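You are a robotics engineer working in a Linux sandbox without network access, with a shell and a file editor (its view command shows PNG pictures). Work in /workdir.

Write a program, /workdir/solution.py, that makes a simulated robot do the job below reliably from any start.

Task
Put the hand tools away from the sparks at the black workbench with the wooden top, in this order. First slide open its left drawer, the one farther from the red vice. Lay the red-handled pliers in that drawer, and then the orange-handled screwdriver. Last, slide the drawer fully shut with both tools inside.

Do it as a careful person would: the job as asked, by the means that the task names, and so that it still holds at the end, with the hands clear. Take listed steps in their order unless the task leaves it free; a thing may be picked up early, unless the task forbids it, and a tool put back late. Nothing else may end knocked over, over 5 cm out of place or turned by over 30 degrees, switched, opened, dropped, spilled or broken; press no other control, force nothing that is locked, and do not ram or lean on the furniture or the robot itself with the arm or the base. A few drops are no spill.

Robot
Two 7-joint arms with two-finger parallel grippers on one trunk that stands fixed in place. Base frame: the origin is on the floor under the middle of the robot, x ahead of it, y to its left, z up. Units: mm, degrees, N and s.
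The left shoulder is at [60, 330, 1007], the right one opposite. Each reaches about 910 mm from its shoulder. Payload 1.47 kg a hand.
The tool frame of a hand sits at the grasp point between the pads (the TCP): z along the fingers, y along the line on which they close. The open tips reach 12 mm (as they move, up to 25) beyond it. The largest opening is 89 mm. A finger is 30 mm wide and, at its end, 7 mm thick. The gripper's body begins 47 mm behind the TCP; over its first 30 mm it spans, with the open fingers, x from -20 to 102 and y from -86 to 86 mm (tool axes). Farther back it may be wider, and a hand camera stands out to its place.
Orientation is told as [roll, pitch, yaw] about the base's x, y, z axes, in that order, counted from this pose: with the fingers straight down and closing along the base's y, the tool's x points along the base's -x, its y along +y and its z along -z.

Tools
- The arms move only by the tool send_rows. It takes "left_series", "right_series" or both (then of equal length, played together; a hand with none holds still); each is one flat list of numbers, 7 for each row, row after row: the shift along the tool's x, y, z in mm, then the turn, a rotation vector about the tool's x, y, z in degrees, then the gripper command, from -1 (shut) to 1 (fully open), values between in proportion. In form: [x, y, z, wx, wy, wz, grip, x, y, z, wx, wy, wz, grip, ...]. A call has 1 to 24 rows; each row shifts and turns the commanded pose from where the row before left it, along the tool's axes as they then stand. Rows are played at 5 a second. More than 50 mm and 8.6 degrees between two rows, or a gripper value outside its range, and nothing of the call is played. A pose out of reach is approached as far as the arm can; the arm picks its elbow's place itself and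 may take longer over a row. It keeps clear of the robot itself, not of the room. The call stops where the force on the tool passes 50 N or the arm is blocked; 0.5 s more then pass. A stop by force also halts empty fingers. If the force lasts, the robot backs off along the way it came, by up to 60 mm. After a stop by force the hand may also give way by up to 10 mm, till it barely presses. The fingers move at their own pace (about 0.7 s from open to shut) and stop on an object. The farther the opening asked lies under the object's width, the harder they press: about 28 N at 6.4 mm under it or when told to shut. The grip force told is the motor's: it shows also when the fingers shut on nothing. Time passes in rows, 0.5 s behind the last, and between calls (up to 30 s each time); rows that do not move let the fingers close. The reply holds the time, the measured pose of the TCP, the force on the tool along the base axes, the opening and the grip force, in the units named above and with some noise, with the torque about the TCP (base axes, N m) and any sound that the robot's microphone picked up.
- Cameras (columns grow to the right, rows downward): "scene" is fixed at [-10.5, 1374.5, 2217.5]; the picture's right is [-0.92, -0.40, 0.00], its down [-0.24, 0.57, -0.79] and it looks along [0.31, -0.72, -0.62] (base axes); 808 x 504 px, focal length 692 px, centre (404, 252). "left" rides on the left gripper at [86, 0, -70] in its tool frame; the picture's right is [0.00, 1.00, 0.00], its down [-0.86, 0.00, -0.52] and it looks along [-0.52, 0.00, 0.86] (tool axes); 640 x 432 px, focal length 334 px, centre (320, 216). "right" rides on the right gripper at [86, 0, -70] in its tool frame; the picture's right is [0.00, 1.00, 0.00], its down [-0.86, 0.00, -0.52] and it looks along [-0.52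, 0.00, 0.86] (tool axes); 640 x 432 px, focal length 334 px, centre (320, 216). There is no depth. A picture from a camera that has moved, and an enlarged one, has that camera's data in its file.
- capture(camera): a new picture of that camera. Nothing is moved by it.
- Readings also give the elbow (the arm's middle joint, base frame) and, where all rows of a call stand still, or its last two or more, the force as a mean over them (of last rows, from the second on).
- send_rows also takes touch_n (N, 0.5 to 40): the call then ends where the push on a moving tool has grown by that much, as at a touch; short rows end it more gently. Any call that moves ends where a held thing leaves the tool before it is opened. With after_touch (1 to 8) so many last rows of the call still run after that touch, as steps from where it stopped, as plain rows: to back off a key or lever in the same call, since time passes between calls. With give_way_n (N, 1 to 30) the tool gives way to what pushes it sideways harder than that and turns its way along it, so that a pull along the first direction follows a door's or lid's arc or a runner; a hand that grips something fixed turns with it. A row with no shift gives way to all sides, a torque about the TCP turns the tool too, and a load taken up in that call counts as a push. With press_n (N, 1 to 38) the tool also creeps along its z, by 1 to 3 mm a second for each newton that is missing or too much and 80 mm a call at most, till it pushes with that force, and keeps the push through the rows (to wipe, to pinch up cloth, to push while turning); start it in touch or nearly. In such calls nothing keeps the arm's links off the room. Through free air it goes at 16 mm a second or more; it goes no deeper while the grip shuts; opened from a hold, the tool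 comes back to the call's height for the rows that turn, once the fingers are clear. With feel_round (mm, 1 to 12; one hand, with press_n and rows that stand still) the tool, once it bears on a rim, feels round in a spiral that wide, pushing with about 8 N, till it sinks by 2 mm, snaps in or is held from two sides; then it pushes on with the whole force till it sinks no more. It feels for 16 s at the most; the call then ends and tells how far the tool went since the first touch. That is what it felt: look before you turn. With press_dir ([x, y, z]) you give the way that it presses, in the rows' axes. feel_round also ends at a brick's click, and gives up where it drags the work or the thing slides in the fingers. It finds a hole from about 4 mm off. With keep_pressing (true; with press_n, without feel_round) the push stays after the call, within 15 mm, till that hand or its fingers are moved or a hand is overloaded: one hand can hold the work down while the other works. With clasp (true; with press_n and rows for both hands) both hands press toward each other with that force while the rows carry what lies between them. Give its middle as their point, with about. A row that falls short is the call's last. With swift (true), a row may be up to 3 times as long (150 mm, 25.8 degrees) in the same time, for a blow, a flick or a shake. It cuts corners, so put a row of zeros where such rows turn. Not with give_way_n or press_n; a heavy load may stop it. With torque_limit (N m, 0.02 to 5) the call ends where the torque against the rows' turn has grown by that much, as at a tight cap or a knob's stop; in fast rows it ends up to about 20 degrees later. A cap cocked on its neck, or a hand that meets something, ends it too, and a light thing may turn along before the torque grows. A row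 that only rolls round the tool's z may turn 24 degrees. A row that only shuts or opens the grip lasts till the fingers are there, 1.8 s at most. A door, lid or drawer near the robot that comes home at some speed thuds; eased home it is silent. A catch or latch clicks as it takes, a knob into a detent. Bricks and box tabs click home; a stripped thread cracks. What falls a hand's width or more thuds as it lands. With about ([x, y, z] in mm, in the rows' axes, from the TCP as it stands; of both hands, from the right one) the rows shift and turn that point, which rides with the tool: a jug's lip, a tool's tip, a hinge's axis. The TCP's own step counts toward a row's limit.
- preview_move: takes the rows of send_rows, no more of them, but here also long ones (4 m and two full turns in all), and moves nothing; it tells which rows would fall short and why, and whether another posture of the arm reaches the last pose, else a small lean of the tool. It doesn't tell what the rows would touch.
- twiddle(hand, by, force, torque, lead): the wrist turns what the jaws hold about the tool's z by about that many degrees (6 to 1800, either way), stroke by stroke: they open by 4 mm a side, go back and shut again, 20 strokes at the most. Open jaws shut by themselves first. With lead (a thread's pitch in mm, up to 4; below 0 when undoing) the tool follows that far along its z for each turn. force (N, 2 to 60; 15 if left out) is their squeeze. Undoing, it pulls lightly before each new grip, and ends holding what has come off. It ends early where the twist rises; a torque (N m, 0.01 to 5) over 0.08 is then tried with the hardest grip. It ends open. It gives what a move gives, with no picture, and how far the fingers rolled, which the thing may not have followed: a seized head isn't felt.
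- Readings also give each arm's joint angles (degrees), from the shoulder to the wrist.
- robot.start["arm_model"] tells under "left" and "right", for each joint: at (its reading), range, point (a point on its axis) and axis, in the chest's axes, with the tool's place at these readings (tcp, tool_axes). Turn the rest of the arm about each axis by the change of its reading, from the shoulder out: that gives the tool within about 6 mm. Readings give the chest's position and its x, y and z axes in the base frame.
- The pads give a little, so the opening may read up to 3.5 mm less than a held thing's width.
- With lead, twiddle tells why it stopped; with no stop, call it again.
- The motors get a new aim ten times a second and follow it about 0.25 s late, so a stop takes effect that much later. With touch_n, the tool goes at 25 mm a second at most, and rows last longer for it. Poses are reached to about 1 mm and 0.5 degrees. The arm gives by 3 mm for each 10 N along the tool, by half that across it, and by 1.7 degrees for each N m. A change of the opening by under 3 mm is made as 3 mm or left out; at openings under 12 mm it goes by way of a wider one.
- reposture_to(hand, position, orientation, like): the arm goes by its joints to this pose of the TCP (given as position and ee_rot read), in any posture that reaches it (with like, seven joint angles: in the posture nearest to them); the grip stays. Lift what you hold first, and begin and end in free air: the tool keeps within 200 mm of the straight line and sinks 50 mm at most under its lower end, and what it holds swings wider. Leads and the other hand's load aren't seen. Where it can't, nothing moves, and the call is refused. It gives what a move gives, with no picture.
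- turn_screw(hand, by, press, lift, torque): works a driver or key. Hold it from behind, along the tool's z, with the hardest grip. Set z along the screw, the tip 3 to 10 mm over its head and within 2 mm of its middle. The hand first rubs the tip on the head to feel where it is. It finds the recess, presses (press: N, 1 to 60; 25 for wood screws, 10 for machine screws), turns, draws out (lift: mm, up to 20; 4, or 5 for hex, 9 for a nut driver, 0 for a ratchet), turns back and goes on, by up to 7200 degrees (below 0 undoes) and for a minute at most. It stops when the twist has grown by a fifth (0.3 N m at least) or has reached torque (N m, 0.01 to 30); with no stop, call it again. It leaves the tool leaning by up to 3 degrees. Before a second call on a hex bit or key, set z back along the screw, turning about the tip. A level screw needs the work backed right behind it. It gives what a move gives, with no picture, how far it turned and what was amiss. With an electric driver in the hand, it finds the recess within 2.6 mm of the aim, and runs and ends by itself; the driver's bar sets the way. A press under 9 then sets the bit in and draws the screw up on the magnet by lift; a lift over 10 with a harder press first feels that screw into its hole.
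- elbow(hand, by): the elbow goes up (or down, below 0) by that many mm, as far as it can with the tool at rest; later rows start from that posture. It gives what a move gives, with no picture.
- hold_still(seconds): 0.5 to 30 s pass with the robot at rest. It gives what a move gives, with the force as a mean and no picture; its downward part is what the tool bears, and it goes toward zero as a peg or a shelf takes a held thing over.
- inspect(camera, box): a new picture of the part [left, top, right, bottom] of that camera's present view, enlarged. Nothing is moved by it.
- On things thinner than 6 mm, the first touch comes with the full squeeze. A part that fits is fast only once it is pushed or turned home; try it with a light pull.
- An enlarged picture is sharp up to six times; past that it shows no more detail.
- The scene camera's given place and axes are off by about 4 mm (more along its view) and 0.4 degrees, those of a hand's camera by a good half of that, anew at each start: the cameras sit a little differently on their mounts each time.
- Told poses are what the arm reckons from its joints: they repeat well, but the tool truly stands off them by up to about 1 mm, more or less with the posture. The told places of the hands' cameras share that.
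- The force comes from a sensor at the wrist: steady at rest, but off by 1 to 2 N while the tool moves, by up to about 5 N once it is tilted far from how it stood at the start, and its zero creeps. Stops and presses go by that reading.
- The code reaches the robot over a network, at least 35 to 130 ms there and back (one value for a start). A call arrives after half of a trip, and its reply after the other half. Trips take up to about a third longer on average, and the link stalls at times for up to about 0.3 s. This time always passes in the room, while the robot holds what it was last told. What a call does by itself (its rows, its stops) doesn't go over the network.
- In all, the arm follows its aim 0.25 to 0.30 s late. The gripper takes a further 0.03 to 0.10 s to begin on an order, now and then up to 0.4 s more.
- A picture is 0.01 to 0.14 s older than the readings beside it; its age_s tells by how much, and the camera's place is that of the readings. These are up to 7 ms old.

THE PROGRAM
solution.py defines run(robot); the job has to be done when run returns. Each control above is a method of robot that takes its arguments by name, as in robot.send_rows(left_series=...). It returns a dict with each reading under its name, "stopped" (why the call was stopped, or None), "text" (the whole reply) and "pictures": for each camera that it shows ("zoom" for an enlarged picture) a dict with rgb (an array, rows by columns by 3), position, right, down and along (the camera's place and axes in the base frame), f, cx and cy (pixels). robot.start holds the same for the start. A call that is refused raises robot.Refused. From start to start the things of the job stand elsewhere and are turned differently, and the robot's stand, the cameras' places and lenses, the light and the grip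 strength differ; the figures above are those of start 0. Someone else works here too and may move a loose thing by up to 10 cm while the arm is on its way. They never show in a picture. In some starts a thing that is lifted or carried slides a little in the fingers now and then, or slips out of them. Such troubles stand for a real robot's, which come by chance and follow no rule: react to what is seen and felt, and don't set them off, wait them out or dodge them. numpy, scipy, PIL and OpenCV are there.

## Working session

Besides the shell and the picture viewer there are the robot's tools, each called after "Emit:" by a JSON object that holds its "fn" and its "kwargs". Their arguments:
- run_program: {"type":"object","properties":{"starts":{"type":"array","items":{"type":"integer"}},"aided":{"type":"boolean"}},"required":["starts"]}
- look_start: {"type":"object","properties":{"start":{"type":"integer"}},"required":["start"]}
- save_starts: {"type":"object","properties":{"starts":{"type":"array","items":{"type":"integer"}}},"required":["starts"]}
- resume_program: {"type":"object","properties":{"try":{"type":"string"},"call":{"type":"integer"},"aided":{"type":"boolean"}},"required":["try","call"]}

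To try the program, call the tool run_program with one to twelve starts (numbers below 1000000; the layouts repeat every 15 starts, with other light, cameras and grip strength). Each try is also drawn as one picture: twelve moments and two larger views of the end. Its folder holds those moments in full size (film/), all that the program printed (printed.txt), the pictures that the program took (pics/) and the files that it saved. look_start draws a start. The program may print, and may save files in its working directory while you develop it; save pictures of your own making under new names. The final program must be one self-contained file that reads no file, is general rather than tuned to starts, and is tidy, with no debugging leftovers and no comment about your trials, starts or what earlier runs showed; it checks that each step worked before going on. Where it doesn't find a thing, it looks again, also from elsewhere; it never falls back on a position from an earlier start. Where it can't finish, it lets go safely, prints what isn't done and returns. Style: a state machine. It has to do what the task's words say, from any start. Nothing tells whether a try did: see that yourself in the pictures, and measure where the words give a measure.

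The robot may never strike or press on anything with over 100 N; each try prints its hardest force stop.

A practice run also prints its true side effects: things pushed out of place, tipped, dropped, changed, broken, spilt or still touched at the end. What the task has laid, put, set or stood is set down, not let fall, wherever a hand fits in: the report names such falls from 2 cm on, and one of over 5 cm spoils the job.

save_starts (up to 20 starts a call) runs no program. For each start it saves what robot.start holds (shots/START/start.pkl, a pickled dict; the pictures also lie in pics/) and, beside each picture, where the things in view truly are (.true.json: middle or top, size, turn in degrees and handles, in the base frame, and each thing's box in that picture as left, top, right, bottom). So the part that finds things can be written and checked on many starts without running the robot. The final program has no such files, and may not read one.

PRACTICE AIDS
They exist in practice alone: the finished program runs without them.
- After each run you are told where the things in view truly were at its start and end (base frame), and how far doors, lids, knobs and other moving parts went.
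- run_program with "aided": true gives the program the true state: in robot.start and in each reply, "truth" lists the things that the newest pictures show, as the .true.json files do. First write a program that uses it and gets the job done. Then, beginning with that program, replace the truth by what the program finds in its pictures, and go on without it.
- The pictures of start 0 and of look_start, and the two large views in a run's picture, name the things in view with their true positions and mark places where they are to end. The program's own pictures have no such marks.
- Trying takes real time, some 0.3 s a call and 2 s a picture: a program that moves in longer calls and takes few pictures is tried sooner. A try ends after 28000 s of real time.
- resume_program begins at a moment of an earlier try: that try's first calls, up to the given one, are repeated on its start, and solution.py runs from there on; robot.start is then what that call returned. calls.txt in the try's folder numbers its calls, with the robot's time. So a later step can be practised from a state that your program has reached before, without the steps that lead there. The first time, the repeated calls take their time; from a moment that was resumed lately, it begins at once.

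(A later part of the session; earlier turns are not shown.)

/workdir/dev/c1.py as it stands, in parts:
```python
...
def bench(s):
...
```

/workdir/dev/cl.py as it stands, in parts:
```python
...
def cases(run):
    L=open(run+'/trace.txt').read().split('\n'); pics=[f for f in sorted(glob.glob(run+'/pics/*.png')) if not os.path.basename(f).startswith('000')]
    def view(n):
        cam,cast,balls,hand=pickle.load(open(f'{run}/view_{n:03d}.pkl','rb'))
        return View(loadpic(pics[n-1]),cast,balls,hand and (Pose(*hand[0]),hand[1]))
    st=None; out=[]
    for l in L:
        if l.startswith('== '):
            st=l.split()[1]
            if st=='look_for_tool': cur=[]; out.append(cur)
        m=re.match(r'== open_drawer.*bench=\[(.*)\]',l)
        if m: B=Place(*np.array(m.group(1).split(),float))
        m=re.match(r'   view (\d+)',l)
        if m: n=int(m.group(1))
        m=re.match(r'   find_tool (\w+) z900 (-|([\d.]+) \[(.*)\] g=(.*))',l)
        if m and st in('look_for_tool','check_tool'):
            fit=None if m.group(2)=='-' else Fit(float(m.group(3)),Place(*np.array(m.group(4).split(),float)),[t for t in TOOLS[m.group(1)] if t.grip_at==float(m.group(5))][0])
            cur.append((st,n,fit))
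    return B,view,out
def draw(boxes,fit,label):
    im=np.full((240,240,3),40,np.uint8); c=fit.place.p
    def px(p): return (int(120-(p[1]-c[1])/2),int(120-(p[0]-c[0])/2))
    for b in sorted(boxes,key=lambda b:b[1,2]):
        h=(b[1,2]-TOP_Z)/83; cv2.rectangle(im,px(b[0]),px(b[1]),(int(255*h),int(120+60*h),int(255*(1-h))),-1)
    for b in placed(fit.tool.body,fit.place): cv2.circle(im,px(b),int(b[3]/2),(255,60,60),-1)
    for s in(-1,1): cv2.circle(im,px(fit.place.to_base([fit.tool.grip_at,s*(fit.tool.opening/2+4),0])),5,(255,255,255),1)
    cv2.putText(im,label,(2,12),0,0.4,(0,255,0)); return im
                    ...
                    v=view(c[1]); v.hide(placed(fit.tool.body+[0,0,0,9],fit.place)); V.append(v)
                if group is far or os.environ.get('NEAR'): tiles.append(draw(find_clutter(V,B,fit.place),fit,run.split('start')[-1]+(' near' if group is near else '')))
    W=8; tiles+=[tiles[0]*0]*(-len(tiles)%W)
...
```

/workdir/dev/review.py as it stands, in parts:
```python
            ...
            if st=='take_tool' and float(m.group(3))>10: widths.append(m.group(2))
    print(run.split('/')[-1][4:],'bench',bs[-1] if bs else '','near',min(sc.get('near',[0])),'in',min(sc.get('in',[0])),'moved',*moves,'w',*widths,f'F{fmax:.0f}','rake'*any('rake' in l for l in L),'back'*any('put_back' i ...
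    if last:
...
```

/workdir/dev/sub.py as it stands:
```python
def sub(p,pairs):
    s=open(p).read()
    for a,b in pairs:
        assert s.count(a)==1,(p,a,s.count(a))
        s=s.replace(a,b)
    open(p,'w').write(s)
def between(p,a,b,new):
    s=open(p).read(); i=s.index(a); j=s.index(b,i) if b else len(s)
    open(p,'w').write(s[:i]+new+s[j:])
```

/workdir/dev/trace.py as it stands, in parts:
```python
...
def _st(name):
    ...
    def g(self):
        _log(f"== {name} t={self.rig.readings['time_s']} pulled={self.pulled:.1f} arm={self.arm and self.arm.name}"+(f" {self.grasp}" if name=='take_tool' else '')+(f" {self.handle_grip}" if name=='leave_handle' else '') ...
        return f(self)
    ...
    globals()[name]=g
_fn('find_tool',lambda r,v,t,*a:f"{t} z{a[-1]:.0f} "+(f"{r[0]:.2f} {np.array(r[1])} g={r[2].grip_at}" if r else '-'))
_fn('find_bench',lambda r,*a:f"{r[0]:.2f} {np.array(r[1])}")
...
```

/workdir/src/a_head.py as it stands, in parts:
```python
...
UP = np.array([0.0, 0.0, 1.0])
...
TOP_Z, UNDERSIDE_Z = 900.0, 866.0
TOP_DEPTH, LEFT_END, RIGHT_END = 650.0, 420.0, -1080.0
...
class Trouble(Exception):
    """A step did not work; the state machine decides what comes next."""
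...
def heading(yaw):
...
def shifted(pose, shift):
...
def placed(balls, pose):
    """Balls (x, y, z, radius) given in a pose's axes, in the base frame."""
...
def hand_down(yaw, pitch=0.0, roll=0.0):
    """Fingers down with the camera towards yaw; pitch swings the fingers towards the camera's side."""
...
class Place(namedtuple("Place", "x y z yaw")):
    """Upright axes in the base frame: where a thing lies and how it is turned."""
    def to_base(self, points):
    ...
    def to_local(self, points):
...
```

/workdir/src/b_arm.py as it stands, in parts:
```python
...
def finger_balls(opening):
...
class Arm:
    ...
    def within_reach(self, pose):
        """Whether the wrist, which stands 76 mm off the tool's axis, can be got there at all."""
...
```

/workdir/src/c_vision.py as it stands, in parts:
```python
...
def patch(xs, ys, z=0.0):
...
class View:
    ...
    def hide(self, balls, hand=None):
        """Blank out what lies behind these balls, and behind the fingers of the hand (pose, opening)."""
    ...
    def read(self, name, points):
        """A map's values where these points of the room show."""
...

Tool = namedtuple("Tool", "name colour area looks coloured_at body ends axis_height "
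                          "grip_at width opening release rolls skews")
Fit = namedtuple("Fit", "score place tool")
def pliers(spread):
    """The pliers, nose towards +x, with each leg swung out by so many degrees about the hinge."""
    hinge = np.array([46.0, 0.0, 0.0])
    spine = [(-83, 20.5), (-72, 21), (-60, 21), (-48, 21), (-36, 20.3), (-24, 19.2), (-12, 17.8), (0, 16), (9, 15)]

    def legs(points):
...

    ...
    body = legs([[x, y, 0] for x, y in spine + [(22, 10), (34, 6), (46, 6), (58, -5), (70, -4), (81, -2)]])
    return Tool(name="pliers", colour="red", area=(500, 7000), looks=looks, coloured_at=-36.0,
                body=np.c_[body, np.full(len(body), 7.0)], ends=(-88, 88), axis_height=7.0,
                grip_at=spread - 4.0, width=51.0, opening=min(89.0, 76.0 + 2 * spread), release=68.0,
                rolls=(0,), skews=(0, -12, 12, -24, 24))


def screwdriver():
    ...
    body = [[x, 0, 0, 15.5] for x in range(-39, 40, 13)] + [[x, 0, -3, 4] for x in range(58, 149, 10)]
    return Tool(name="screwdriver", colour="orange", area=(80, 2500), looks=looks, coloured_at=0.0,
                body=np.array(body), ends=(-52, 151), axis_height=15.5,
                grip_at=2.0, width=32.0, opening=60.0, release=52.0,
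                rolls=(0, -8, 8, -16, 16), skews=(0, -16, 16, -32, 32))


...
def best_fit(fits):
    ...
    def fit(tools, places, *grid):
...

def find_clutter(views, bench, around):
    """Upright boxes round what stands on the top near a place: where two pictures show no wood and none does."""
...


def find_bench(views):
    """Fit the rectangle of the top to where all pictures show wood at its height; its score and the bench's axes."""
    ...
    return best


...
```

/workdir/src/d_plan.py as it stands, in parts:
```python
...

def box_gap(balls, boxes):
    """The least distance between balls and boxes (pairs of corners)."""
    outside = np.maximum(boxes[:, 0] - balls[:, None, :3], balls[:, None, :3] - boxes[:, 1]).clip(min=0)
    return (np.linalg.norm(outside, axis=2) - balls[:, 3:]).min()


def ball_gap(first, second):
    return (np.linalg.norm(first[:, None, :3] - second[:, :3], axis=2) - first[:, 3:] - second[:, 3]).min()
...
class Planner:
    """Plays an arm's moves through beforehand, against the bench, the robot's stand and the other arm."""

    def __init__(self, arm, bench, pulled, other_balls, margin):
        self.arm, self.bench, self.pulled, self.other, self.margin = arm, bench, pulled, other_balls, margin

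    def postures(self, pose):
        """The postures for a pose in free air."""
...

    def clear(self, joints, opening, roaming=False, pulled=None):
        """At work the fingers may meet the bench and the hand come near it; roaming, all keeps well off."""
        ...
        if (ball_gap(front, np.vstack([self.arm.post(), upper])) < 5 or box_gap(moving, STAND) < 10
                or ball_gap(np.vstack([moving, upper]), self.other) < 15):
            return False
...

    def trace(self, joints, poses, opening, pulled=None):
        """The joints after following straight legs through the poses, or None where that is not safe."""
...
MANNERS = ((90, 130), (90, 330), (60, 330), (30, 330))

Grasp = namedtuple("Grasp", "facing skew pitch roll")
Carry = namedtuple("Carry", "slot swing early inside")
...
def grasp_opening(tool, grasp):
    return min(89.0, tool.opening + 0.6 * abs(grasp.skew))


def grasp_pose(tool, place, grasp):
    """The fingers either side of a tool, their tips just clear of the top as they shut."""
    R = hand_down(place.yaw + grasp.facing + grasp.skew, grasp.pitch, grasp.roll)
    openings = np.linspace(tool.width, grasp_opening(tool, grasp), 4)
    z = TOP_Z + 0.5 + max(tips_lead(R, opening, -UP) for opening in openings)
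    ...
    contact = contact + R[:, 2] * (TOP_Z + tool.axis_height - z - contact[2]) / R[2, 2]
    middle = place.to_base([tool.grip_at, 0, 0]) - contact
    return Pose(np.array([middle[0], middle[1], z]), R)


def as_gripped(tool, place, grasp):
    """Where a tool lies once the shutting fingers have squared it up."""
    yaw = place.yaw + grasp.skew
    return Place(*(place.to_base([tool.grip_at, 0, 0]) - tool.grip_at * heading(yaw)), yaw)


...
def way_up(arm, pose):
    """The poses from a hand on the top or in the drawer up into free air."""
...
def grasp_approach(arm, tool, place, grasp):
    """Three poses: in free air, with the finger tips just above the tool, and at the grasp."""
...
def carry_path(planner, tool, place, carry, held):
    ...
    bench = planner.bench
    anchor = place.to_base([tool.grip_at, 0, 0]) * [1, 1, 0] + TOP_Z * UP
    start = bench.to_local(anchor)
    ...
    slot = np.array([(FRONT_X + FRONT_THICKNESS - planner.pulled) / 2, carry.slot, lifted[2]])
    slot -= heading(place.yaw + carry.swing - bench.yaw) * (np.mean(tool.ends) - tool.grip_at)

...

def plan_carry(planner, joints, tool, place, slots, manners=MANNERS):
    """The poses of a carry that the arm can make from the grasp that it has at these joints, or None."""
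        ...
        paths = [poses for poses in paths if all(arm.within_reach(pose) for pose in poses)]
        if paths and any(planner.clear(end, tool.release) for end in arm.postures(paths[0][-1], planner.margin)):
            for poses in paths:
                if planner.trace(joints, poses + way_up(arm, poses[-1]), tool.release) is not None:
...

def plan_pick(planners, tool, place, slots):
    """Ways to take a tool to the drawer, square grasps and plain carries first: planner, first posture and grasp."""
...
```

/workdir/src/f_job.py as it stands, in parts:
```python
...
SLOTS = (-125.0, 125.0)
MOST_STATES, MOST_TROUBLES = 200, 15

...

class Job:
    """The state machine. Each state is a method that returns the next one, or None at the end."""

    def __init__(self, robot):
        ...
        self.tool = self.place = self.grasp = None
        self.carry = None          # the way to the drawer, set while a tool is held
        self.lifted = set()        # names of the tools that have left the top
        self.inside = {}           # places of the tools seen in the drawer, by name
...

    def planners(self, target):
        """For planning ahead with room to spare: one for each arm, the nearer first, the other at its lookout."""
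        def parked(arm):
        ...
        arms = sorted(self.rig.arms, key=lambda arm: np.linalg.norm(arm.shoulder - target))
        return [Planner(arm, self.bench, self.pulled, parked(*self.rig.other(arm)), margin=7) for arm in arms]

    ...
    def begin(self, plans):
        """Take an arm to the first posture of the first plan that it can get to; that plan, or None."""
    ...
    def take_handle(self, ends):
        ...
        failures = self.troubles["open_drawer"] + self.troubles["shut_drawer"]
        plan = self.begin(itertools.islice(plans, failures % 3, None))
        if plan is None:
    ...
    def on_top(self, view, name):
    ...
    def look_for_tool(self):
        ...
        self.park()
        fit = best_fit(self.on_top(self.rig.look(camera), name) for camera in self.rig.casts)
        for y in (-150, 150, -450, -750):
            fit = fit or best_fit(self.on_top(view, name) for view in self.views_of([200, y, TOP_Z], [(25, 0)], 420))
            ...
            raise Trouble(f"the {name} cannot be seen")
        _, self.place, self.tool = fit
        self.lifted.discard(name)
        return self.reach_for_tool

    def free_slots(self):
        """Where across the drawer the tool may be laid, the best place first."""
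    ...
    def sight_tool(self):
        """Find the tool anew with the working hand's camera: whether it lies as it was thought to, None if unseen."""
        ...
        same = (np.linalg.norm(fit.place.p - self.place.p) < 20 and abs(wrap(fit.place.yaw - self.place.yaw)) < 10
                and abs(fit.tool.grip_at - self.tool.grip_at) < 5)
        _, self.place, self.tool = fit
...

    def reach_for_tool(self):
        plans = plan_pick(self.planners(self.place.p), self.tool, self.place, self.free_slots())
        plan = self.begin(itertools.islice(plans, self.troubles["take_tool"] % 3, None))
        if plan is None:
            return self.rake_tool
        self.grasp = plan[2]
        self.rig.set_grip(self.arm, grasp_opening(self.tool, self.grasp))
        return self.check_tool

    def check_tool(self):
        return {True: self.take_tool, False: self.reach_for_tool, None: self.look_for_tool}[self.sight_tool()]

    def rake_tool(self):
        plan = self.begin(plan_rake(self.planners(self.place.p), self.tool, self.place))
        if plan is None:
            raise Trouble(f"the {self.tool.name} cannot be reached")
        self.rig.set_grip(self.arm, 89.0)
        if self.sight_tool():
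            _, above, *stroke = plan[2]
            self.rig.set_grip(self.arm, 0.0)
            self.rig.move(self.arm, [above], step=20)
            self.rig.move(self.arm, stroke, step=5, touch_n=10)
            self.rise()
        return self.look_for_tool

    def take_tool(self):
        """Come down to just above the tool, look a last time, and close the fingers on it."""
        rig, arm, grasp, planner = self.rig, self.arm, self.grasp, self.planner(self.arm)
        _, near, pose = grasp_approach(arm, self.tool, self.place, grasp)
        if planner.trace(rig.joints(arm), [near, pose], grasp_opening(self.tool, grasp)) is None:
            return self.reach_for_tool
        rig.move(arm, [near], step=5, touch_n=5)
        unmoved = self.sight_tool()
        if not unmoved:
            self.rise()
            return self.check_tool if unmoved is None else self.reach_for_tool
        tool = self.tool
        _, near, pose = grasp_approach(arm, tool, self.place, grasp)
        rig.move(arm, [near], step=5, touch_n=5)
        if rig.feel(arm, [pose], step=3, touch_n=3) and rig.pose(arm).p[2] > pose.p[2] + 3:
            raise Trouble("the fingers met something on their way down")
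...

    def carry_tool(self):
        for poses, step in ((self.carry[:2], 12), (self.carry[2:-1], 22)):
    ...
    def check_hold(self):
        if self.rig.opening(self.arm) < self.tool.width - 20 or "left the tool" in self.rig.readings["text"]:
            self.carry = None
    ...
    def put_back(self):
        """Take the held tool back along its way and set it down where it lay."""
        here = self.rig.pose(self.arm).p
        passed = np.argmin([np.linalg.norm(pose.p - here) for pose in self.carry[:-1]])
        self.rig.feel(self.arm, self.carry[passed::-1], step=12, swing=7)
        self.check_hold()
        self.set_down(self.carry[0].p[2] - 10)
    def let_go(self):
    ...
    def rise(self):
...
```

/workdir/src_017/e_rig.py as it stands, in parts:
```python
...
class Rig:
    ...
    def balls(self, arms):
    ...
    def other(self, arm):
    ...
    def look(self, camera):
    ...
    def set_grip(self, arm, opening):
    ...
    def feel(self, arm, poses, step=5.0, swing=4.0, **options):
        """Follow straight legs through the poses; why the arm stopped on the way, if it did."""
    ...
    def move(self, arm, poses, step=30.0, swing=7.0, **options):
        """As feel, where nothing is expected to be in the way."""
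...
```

View /workdir/pics/m.png

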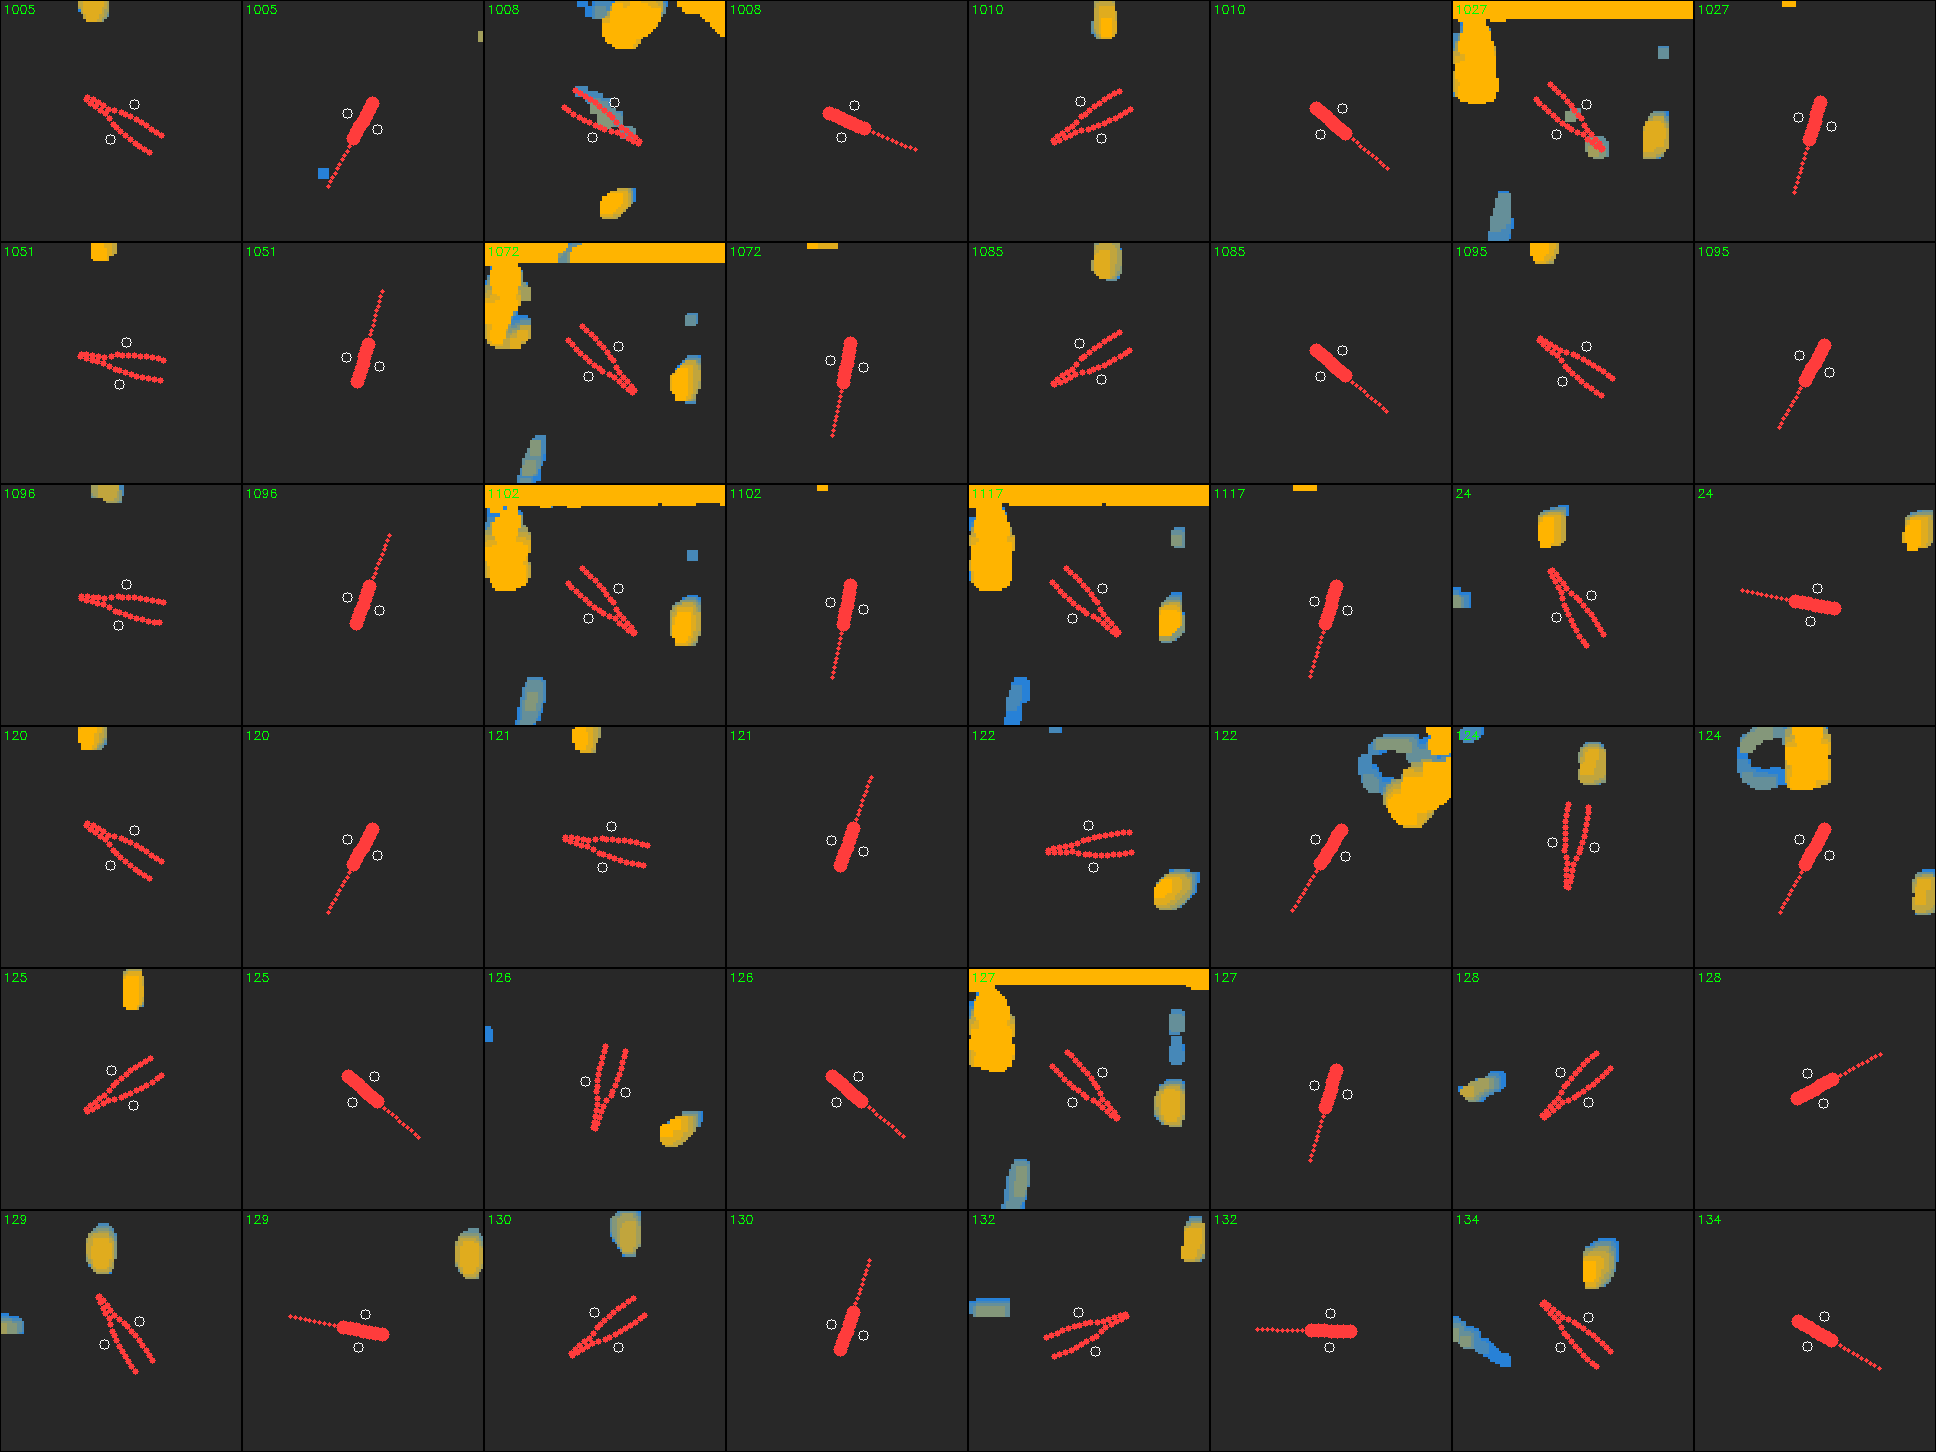

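```bash
cd /workdir && cat > /tmp/e5.py <<'EOF'
import sys; sys.path.insert(0,'/workdir/dev')
from sub import *
between('/workdir/src/c_vision.py','def find_clutter','def find_bench(views)','''def find_clutter(views, bench, body):
    """Upright boxes round what stands on the top near a tool's body: where two pictures show no wood and none does."""
    step, heights = 5, np.arange(8, 80, 10)
    offsets = np.arange(-240, 241, step)
    feet = patch(offsets + body[:, 0].mean(), offsets + body[:, 1].mean(), TOP_Z)
    bare = np.array([view.read("bare", feet[:, None] + heights[:, None] * UP) for view in views])
    filled = np.logical_and.accumulate(~(bare > 0.3).any(axis=0), axis=1) & (np.isfinite(bare).sum(axis=0) > 1)
    x, y, _ = bench.to_local(feet).T
    off_tool = (np.linalg.norm(feet[:, None, :2] - body[:, :2], axis=2) - body[:, 3]).min(axis=1) > 10
    tops = (filled * (heights + 5)).max(axis=1) * (off_tool & (x > 15) & (y < LEFT_END - 15))
    tops = cv2.morphologyEx(tops.astype(np.uint8).reshape(len(offsets), -1), cv2.MORPH_OPEN, np.ones((3, 3))).ravel()
    corner = [step, step, 0]
    return np.stack([feet - corner, feet + corner + tops[:, None] * UP], axis=1)[tops > 0]


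''')
sub('/workdir/dev/cl.py',[('find_clutter(V,B,fit.place)','find_clutter(V,B,placed(fit.tool.body,fit.place))')])
EOF
python3 /tmp/e5.py; cd dev; time NEAR=1 N=2 python3 cl.py '016_start1008' '016_start1027' '016_start1005' '019_start11' '017_start[3-5]*' '018_start120' '018_start134'
```

```text
real	0m7.879s
user	0m7.834s
sys	0m0.188s
```

View /workdir/pics/m.png

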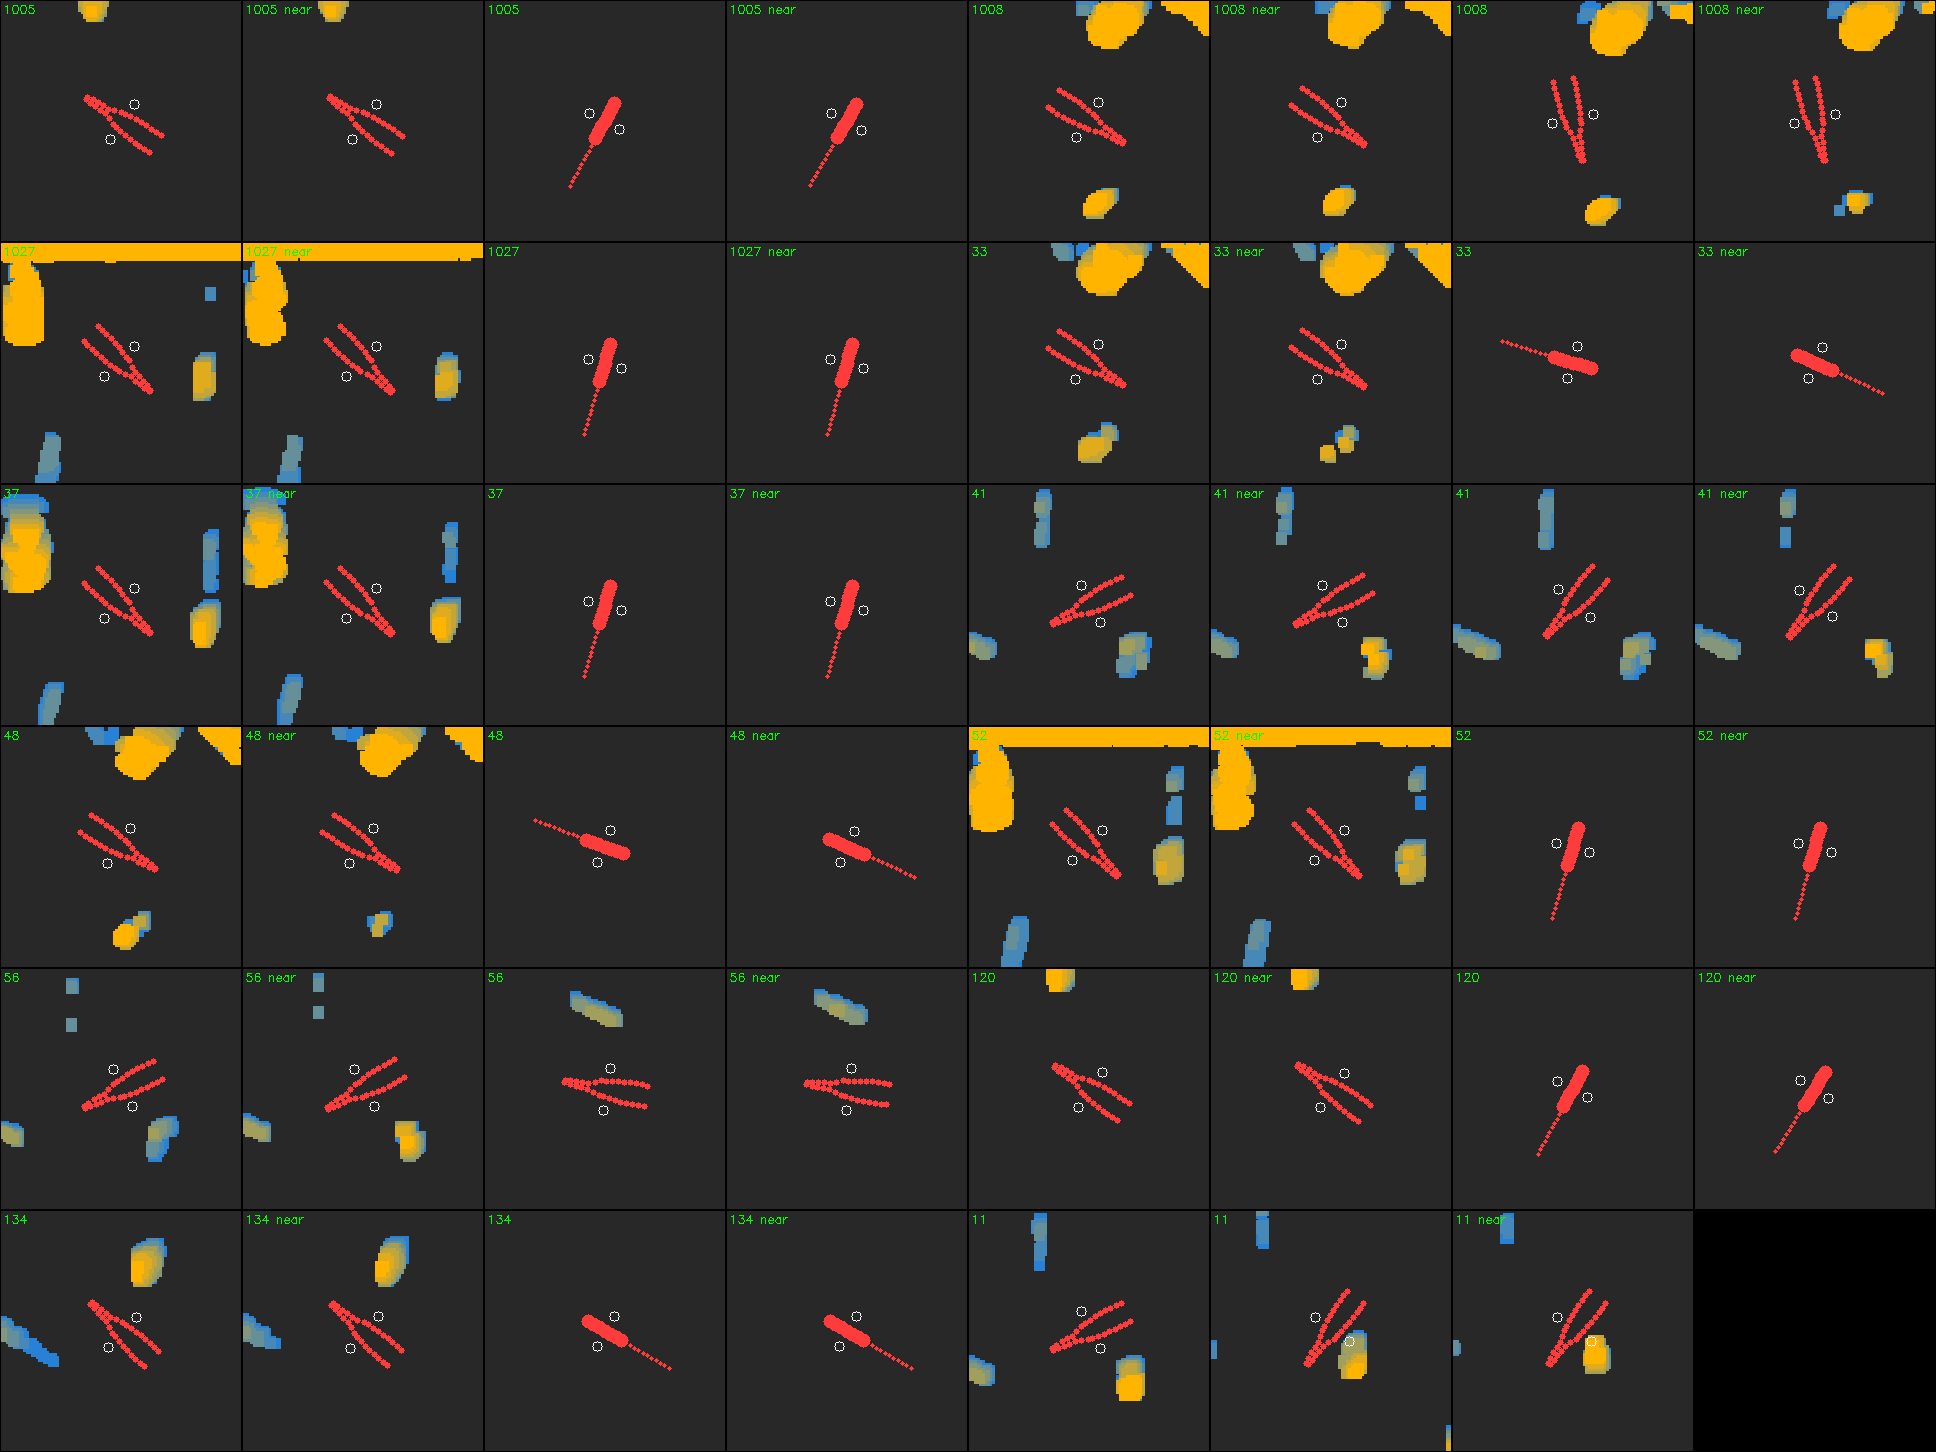

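```bash
cd /workdir && cat > /tmp/e6.py <<'EOF'
import sys; sys.path.insert(0,'/workdir/dev')
from sub import *
V='/workdir/src/c_vision.py'; P='/workdir/src/d_plan.py'; J='/workdir/src/f_job.py'
sub(V,[('''Tool = namedtuple("Tool", "name colour area looks coloured_at body ends axis_height "
                          "grip_at width opening release rolls skews")''',
'''# A tool is carried by the first of its holds; the others serve to draw it to where that one can be got at.
Tool = namedtuple("Tool", "name colour area looks coloured_at body middle axis_height holds release")
Hold = namedtuple("Hold", "at width opening rolls skews")'''),
('''    return Tool(name="pliers", colour="red", area=(500, 7000), looks=looks, coloured_at=-36.0,
                body=np.c_[body, np.full(len(body), 7.0)], ends=(-88, 88), axis_height=7.0,
                grip_at=spread - 4.0, width=51.0, opening=min(89.0, 76.0 + 2 * spread), release=68.0,
                rolls=(0,), skews=(0, -12, 12, -24, 24))''',
'''    holds = [Hold(at=spread - 4, width=51, opening=76 + 2 * spread, rolls=(0,), skews=range(-24, 25, 12)),
             Hold(at=66, width=19, opening=46 + spread, rolls=(0,), skews=range(-48, 49, 12)),
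             Hold(at=-62, width=54, opening=78, rolls=(0,), skews=range(-12, 13, 12) if spread < 3 else ())]
    return Tool(name="pliers", colour="red", area=(500, 7000), looks=looks, coloured_at=-36,
                body=np.c_[body, np.full(len(body), 7)], middle=0, axis_height=7, holds=holds, release=68)'''),
('''    return Tool(name="screwdriver", colour="orange", area=(80, 2500), looks=looks, coloured_at=0.0,
                body=np.array(body), ends=(-52, 151), axis_height=15.5,
                grip_at=2.0, width=32.0, opening=60.0, release=52.0,
                rolls=(0, -8, 8, -16, 16), skews=(0, -16, 16, -32, 32))''',
'''    holds = [Hold(at=2, width=32, opening=60, rolls=range(-16, 17, 8), skews=range(-32, 33, 16)),
             Hold(at=-40, width=29, opening=56, rolls=(0,), skews=range(-32, 33, 16)),
             Hold(at=75, width=7, opening=36, rolls=(0,), skews=range(-48, 49, 16)),
             Hold(at=120, width=7, opening=36, rolls=(0,), skews=range(-48, 49, 16))]
    return Tool(name="screwdriver", colour="orange", area=(80, 2500), looks=looks, coloured_at=0,
                body=np.array(body), middle=50, axis_height=15.5, holds=holds, release=52)''')])
sub(P,[('''

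def box_gap(balls, boxes):
    """The least distance between balls and boxes (pairs of corners)."""
    outside = np.maximum(boxes[:, 0] - balls[:, None, :3], balls[:, None, :3] - boxes[:, 1]).clip(min=0)
    return (np.linalg.norm(outside, axis=2) - balls[:, 3:]).min()
''','''NO_BOXES = np.zeros((0, 2, 3))


def box_gap(balls, boxes):
    """The least distance between balls and boxes (pairs of corners)."""
    outside = np.maximum(boxes[:, 0] - balls[:, None, :3], balls[:, None, :3] - boxes[:, 1]).clip(min=0)
    return (np.linalg.norm(outside, axis=2) - balls[:, 3:]).min(initial=np.inf)
'''),
('''    """Plays an arm's moves through beforehand, against the bench, the robot's stand and the other arm."""

    def __init__(self, arm, bench, pulled, other_balls, margin):
        self.arm, self.bench, self.pulled, self.other, self.margin = arm, bench, pulled, other_balls, margin
''','''    """Plays an arm's moves through beforehand, against the bench, the things on it and the rest of the robot."""

    def __init__(self, arm, bench, pulled, other_balls, margin, clutter=NO_BOXES):
        self.arm, self.bench, self.pulled, self.other = arm, bench, pulled, other_balls
        self.margin, self.clutter = margin, clutter

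    def brushes(self, balls):
        """Whether one of these balls meets a thing on the top."""
        return box_gap(balls[balls[:, 2] - balls[:, 3] < TOP_Z + 90], self.clutter) < 0
'''),
('''                or ball_gap(np.vstack([moving, upper]), self.other) < 15):''','''                or ball_gap(np.vstack([moving, upper]), self.other) < 15 or self.brushes(front)):'''),
('''Grasp = namedtuple("Grasp", "facing skew pitch roll")''','''Grasp = namedtuple("Grasp", "hold facing skew pitch roll")'''),
('''    return min(89.0, tool.opening + 0.6 * abs(grasp.skew))''','''    return min(89.0, tool.holds[grasp.hold].opening + 0.6 * abs(grasp.skew))'''),
('''    R = hand_down(place.yaw + grasp.facing + grasp.skew, grasp.pitch, grasp.roll)
    openings = np.linspace(tool.width, grasp_opening(tool, grasp), 4)''','''    hold = tool.holds[grasp.hold]
    R = hand_down(place.yaw + grasp.facing + grasp.skew, grasp.pitch, grasp.roll)
    openings = np.linspace(hold.width, grasp_opening(tool, grasp), 4)'''),
('''    middle = place.to_base([tool.grip_at, 0, 0]) - contact''','''    middle = place.to_base([hold.at, 0, 0]) - contact'''),
('''    yaw = place.yaw + grasp.skew
    return Place(*(place.to_base([tool.grip_at, 0, 0]) - tool.grip_at * heading(yaw)), yaw)''','''    at, yaw = tool.holds[grasp.hold].at, place.yaw + grasp.skew
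    return Place(*(place.to_base([at, 0, 0]) - at * heading(yaw)), yaw)'''),
('''    anchor = place.to_base([tool.grip_at, 0, 0]) * [1, 1, 0] + TOP_Z * UP''','''    anchor = place.to_base([tool.holds[0].at, 0, 0]) * [1, 1, 0] + TOP_Z * UP'''),
('''(np.mean(tool.ends) - tool.grip_at)''','''(tool.middle - tool.holds[0].at)'''),
('''def plan_carry(''','''def sweeps_clear(planner, tool, place, shifts):
    """Whether a tool can be moved by one shift after the other without meeting a thing."""
    stops = between(place, [shifted(place, shift) for shift in shifts], 12, 90)
    return not any(planner.brushes(placed(tool.body, stop)) for stop in [place] + stops)


def plan_carry('''),
('''        if paths and any(planner.clear(end, tool.release) for end in arm.postures(paths[0][-1], planner.margin)):
''','''        if (paths and sweeps_clear(planner, tool, place, [pose.p - held.p for pose in paths[0][:2]])
                and any(planner.clear(end, tool.release) for end in arm.postures(paths[0][-1], planner.margin))):
''')])
between(P,'def plan_pick(',None,'''def ways_in(planner, tool, place, grasp):
    """For each posture in which the arm can come down to a grasp, its joints in free air and at the tool."""
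    poses, opening = grasp_approach(planner.arm, tool, place, grasp), grasp_opening(tool, grasp)
    if (not all(planner.arm.within_reach(pose) for pose in poses)
            or planner.brushes(placed(finger_balls(opening), poses[-1]))
            or planner.brushes(placed(tool.body, as_gripped(tool, place, grasp)))):
        return []
    ways = [(first, planner.trace(first, poses, opening)) for first in planner.postures(poses[0])]
    return [(first, joints) for first, joints in ways if joints is not None]


def grasps_at(tool, hold):
    options = (0, 180), tool.holds[hold].skews, range(0, 49, 8), tool.holds[hold].rolls
    return [Grasp(hold, *style) for style in itertools.product(*options)]


def awkwardness(grasp):
    return abs(grasp.skew) + grasp.pitch + 2.5 * abs(grasp.roll)


def plan_pick(planners, tool, place, slots):
    """Ways to take a tool to the drawer, square grasps and plain carries first: planner, first posture and grasp."""
    ways = functools.cache(lambda planner, grasp: ways_in(planner, tool, place, grasp))
    for manner, planner, grasp in sorted(itertools.product(MANNERS, planners, grasps_at(tool, 0)),
                                         key=lambda option: 25 * MANNERS.index(option[0]) + awkwardness(option[2])):
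        for first, joints in ways(planner, grasp):
            if plan_carry(planner, joints, tool, as_gripped(tool, place, grasp), slots, [manner]):
                yield planner, first, grasp


def useful_shifts(planner, tool, place):
    """Free ways for a tool over the top, those first that bring it well clear of other things and within reach."""
    def merit(shift):
        grip = placed(tool.body, shifted(place, shift))[np.abs(tool.body[:, 0] - tool.holds[0].at) < 30]
        distance = np.linalg.norm(grip[:, :3].mean(axis=0) - planner.arm.shoulder)
        return min(box_gap(grip, planner.clutter), 60) - 0.4 * max(distance, 620) - 0.1 * np.linalg.norm(shift)

    shifts = [length * heading(place.yaw + way) for length in (60, 100) for way in range(0, 360, 30)]
    shifts = [shift for shift in shifts if merit(shift) > merit(0 * shift) and sweeps_clear(planner, tool, place, [shift])
              and planner.bench.to_local(place.p + shift)[0] > 90]
    return sorted(shifts, key=merit, reverse=True)[:4]


def plan_draw(planners, tool, place):
    """Ways to take a tool by an end and draw it to a better place: planner, first posture, grasp and shift."""
    grasps = [grasp for hold in range(1, len(tool.holds)) for grasp in grasps_at(tool, hold)]
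    for grasp, planner in itertools.product(sorted(grasps, key=awkwardness), planners):
        for first, joints in ways_in(planner, tool, place, grasp):
            for shift in useful_shifts(planner, tool, as_gripped(tool, place, grasp)):
                end = shifted(grasp_pose(tool, place, grasp), shift)
                if planner.trace(joints, [end] + way_up(planner.arm, end), grasp_opening(tool, grasp)) is not None:
                    yield planner, first, grasp, shift
                    break
''')
sub(J,[('MOST_STATES, MOST_TROUBLES = 200, 15','MOST_STATES, MOST_TROUBLES, MOST_DRAWS = 200, 15, 3'),
('''        self.carry = None          # the way to the drawer, set while a tool is held
''','''        self.overviews = []        # pictures of the top with that tool blanked out
        self.bumps = NO_BOXES      # where the fingers have met a thing on the top
        self.shift = None          # how the tool is to be drawn, if it is taken by an end
        self.draws = Counter()
        self.carry = None          # the way to the drawer, set while a tool is held
'''),
('''    def planners(self, target):''','''    def planners(self, target, clutter=NO_BOXES):'''),
('''parked(*self.rig.other(arm)), margin=7) for arm in arms]''','''parked(*self.rig.other(arm)), 7, clutter) for arm in arms]'''),
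('''        fit = best_fit(self.on_top(self.rig.look(camera), name) for camera in self.rig.casts)
''','''        self.overviews = [self.rig.look(camera) for camera in self.rig.casts]
        fit = best_fit(self.on_top(view, name) for view in self.overviews)
'''),
('''        _, self.place, self.tool = fit
        self.lifted.discard(name)
''','''        _, self.place, self.tool = fit
        for view in self.overviews:
            view.hide(placed(self.tool.body + [0, 0, 0, 9], self.place))
        self.lifted.discard(name)
'''),
('abs(fit.tool.grip_at - self.tool.grip_at) < 5','abs(fit.tool.holds[0].at - self.tool.holds[0].at) < 5'),
('self.tool.width - 20 or','self.tool.holds[0].width - 20 or'),
('''        here = self.rig.pose(self.arm).p
        passed = np.argmin([np.linalg.norm(pose.p - here) for pose in self.carry[:-1]])
        self.rig.feel(self.arm, self.carry[passed::-1], step=12, swing=7)
''','''        here = self.rig.pose(self.arm).p
        passed = np.argmin([np.hypot(*(pose.p - here)[:2]) for pose in self.carry[:-1]])
        self.rig.feel(self.arm, self.carry[passed::-1], touch_n=10)
'''),
])
between(J,'    def reach_for_tool(self):','    def carry_tool(self):','''    def reach_for_tool(self):
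        """Make for a grasp that keeps clear of other things; at need, of those at least that have been felt."""
        tool, place, retry = self.tool, self.place, self.troubles["take_tool"] % 3
        seen = find_clutter(self.overviews, self.bench, placed(tool.body, place))
        for clutter in (np.vstack([seen, self.bumps]), self.bumps):
            planners = self.planners(place.p, clutter)
            plan = self.begin(rotated(plan_pick(planners, tool, place, self.free_slots()), retry))
            if plan is None and self.draws[tool.name] < MOST_DRAWS:
                plan = self.begin(rotated(plan_draw(planners, tool, place), retry))
            if plan:
                self.grasp, self.shift = plan[2], plan[3] if plan[2].hold else None
                self.rig.set_grip(self.arm, grasp_opening(tool, self.grasp))
                return self.check_tool
        raise Trouble(f"the {tool.name} cannot be reached")

    def check_tool(self):
        return {True: self.take_tool, False: self.reach_for_tool, None: self.look_for_tool}[self.sight_tool()]

    def take_tool(self):
        """Come down to just above the tool, look a last time, and close the fingers on it."""
        rig, arm, grasp, planner = self.rig, self.arm, self.grasp, self.planner(self.arm)
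        _, near, pose = grasp_approach(arm, self.tool, self.place, grasp)
        if planner.trace(rig.joints(arm), [near, pose], grasp_opening(self.tool, grasp)) is None:
            return self.reach_for_tool
        self.come_down(near, step=5, force=4)
        unmoved = self.sight_tool()
        if not unmoved:
            self.rise()
            return self.check_tool if unmoved is None else self.reach_for_tool
        tool = self.tool
        _, near, pose = grasp_approach(arm, tool, self.place, grasp)
        self.come_down(near, step=5, force=4)
        self.come_down(pose, step=3, force=3)
        rig.set_grip(arm, 0.0)
        if not -12 < rig.opening(arm) - tool.holds[grasp.hold].width < 6:
            raise Trouble(f"the fingers did not close on the {tool.name}")
        if grasp.hold:
            return self.draw_tool
        self.carry = plan_carry(planner, rig.joints(arm), tool, as_gripped(tool, self.place, grasp), self.free_slots())
        if self.carry is None:
            raise Trouble(f"there is no way to the drawer with the {tool.name} held so")
        self.lifted.add(tool.name)
        return self.carry_tool

    def come_down(self, pose, step, force):
        """Feel the way to a pose at the tool. What stops the fingers is kept in mind, unless the tool has moved."""
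        rig, arm = self.rig, self.arm
        if rig.feel(arm, [pose], step=step, touch_n=force) and np.linalg.norm(rig.pose(arm).p - pose.p) > 4:
            tips = placed(finger_balls(rig.opening(arm) + 10), rig.pose(arm))[::4, :3]
            self.rise()
            if self.sight_tool():
                self.bumps = np.vstack([self.bumps, np.stack([tips * [1, 1, 0] - 3, tips + 3], axis=1)])
            raise Trouble("the fingers met something on their way down")

    def draw_tool(self):
        self.draws[self.tool.name] += 1
        here = self.rig.aims[self.arm.name]
        self.rig.move(self.arm, [shifted(here, 2 * UP), shifted(here, self.shift + 2 * UP)], step=5, touch_n=6)
        self.let_go()
        return self.look_for_tool

''')
sub(J,[('''

class Job:''','''

def rotated(plans, count):
    """The plans with the first few put last, so that a second try is made in another way."""
    tried = list(itertools.islice(plans, count))
    return itertools.chain(plans, tried)


class Job:'''),('itertools.islice(plans, failures % 3, None)','rotated(plans, failures % 3)')])
sub('/workdir/dev/trace.py',[('rake_tool','draw_tool'),('r[2].grip_at','r[2].holds[0].at'),("(f\" {self.grasp}\" if name=='take_tool' else '')","(f\" {self.grasp} {self.shift} bumps={len(self.bumps)}\" if name=='take_tool' else '')")])
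sub('/workdir/dev/review.py',[("'rake'*any('rake' in l for l in L)","'draw'*sum('== draw' in l for l in L)")])
sub('/workdir/dev/cl.py',[('t.grip_at==','t.holds[0].at=='),('fit.tool.grip_at,s*(fit.tool.opening/2+4)','fit.tool.holds[0].at,s*(fit.tool.holds[0].opening/2+4)')])
EOF
python3 /tmp/e6.py && ./build.sh && cd dev && time python3 p3.py | cut -c1-250
```

```text
1377 solution.py
 0 r(1, 0, 8.0) 300 ('r', (1, 0, 8.0)) 0.2s | p r(0, 0, 0, 24, 0) sw34 e0 in90 | p r(0, 0, 0, 24, 0) sw34 e0 in90 0.7s | s l(0, 180, 0, 32, 0) sw-59 e0.5 in90 | s l(0, 180, 0, 32, 0) sw-59 e0.5 in90 0.2s
 1 l(-1, 30, 8.0) 300 ('r', (1, 15, 8.0)) 0.7s | p r(0, 0, 0, 32, 0) sw-9 e1 in90 | p r(0, 0, 0, 32, 0) sw-9 e1 in90 1.3s | s l(0, 0, 0, 0, 0) sw-74 e1 in90 | s l(0, 0, 0, 0, 0) sw-74 e1 in90 0.1s
 2 r(1, 0, 8.0) 280 ('r', (1, 0, 8.0)) 0.1s | p r(0, 0, 0, 0, 0) sw-53 e1 in90 | p r(0, 0, 0, 0, 0) sw-53 e1 in90 0.1s | s r(0, 180, 0, 16, 0) sw80 e1 in90 | s r(0, 180, 0, 16, 0) sw80 e1 in90 0.1s
 3 r(1, 0, 8.0) 280 ('r', (1, 0, 8.0)) 0.1s | p r(0, 180, -12, 16, 0) sw0 e1 in90 | p r(0, 180, -12, 16, 0) sw0 e1 in90 0.1s | s r(0, 180, 0, 16, 0) sw-22 e1 in90 | s r(0, 180, 0, 16, 0) sw-22 e1 in90 0.2s
 4 r(1, 30, 50) 290 ('r', (1, 30, 50)) 3.6s | p r(0, 0, 0, 0, 0) sw-82 e1 in90 | p r(0, 0, 0, 0, 0) sw-82 e1 in90 0.1s | s l(0, 180, 0, 24, 0) sw-59 e1 in90 | s l(0, 180, 0, 24, 0) sw-59 e1 in90 0.1s
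 5 r(1, 0, 8.0) 300 ('r', (1, 0, 8.0)) 0.1s | p l(0, 180, 0, 32, 0) sw-33 e0 in90 | p l(0, 180, 0, 32, 0) sw-33 e0 in90 1.1s | s l(0, 180, 0, 40, 0) sw39 e0.5 in90 | s l(0, 180, 0, 40, 0) sw39 e0.5 in90 0.2s
 6 r(1, 0, 8.0) 300 ('r', (1, 0, 8.0)) 0.1s | p r(0, 0, 0, 0, 0) sw61 e1 in90 | p r(0, 0, 0, 0, 0) sw61 e1 in90 0.2s | s r(0, 180, 0, 8, 0) sw-6 e1 in90 | s r(0, 180, 0, 8, 0) sw-6 e1 in90 0.1s
 7 r(1, 30, 50) 290 ('r', (1, 30, 50)) 3.4s | p r(0, 180, -12, 40, 0) sw57 e1 in90 | p r(0, 180, 0, 48, 0) sw45 e1 in90 0.2s | s l(0, 180, 0, 8, 0) sw-76 e1 in90 | s l(0, 180, 0, 8, 0) sw-76 e1 in90 0.1s
 8 r(1, 0, 8.0) 280 ('r', (1, 0, 8.0)) 0.1s | p r(0, 0, 0, 0, 0) sw-89 e1 in90 | p r(0, 0, 0, 0, 0) sw-89 e1 in90 0.1s | s r(0, 0, 0, 0, 0) sw-72 e1 in90 | s r(0, 0, 0, 0, 0) sw-72 e1 in90 0.1s
 9 l(-1, 0, 8.0) 300 ('l', (-1, 0, 8.0)) 0.1s | p r(0, 0, 0, 16, 0) sw57 e0.5 in90 | p r(0, 0, 0, 16, 0) sw57 e0.5 in90 0.4s | s r(0, 0, 0, 16, -8) sw-10 e1 in90 | s r(0, 0, 0, 24, 0) sw-10 e1 in90 0.7s
10 r(1, 0, 8.0) 300 ('r', (1, 0, 8.0)) 0.1s | p r(0, 0, -12, 16, 0) sw-23 e1 in90 | p r(0, 0, -12, 16, 0) sw-23 e1 in90 1.0s | s l(0, 0, 0, 8, 0) sw-78 e1 in90 | s l(0, 0, 0, 8, 0) sw-78 e1 in90 0.1s
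11 r(1, 30, 50) 290 ('r', (1, 30, 50)) 3.6s | p r(0, 180, 0, 32, 0) sw-27 e1 in90 | p r(0, 180, 24, 24, 0) sw129 e1 in90 0.2s | s r(0, 0, 0, 8, 0) sw26 e1 in90 | s r(0, 0, 0, 8, 0) sw26 e1 in90 0.1s
12 l(-1, 30, 8.0) 300 ('r', (1, 15, 8.0)) 0.6s | p l(0, 0, 0, 8, 0) sw-22 e1 in90 | p l(0, 0, 0, 8, 0) sw-22 e1 in90 0.1s | s l(0, 0, 0, 0, -8) sw2 e1 in90 | s l(0, 0, 0, 0, -8) sw2 e1 in90 0.1s
13 r(1, 0, 8.0) 300 ('r', (1, 0, 8.0)) 0.1s | p r(0, 0, -12, 16, 0) sw-21 e1 in90 | p r(0, 0, -12, 16, 0) sw-21 e1 in90 1.0s | s r(0, 180, 0, 16, 0) sw-59 e0 in90 | s l(0, 180, 0, 24, 0) sw-59 e1 in90 0.4s
14 r(1, 0, 8.0) 300 ('r', (1, 0, 8.0)) 0.2s | p r(0, 0, 0, 24, 0) sw42 e0.5 in90 | p r(0, 0, 0, 24, 0) sw42 e0.5 in90 0.3s | s r(0, 180, 0, 24, 0) sw29 e0 in90 | s r(0, 180, 0, 32, 0) sw9 e1 in90 0.3s
real	0m12.857s
user	0m23.890s
sys	0m0.143s
```

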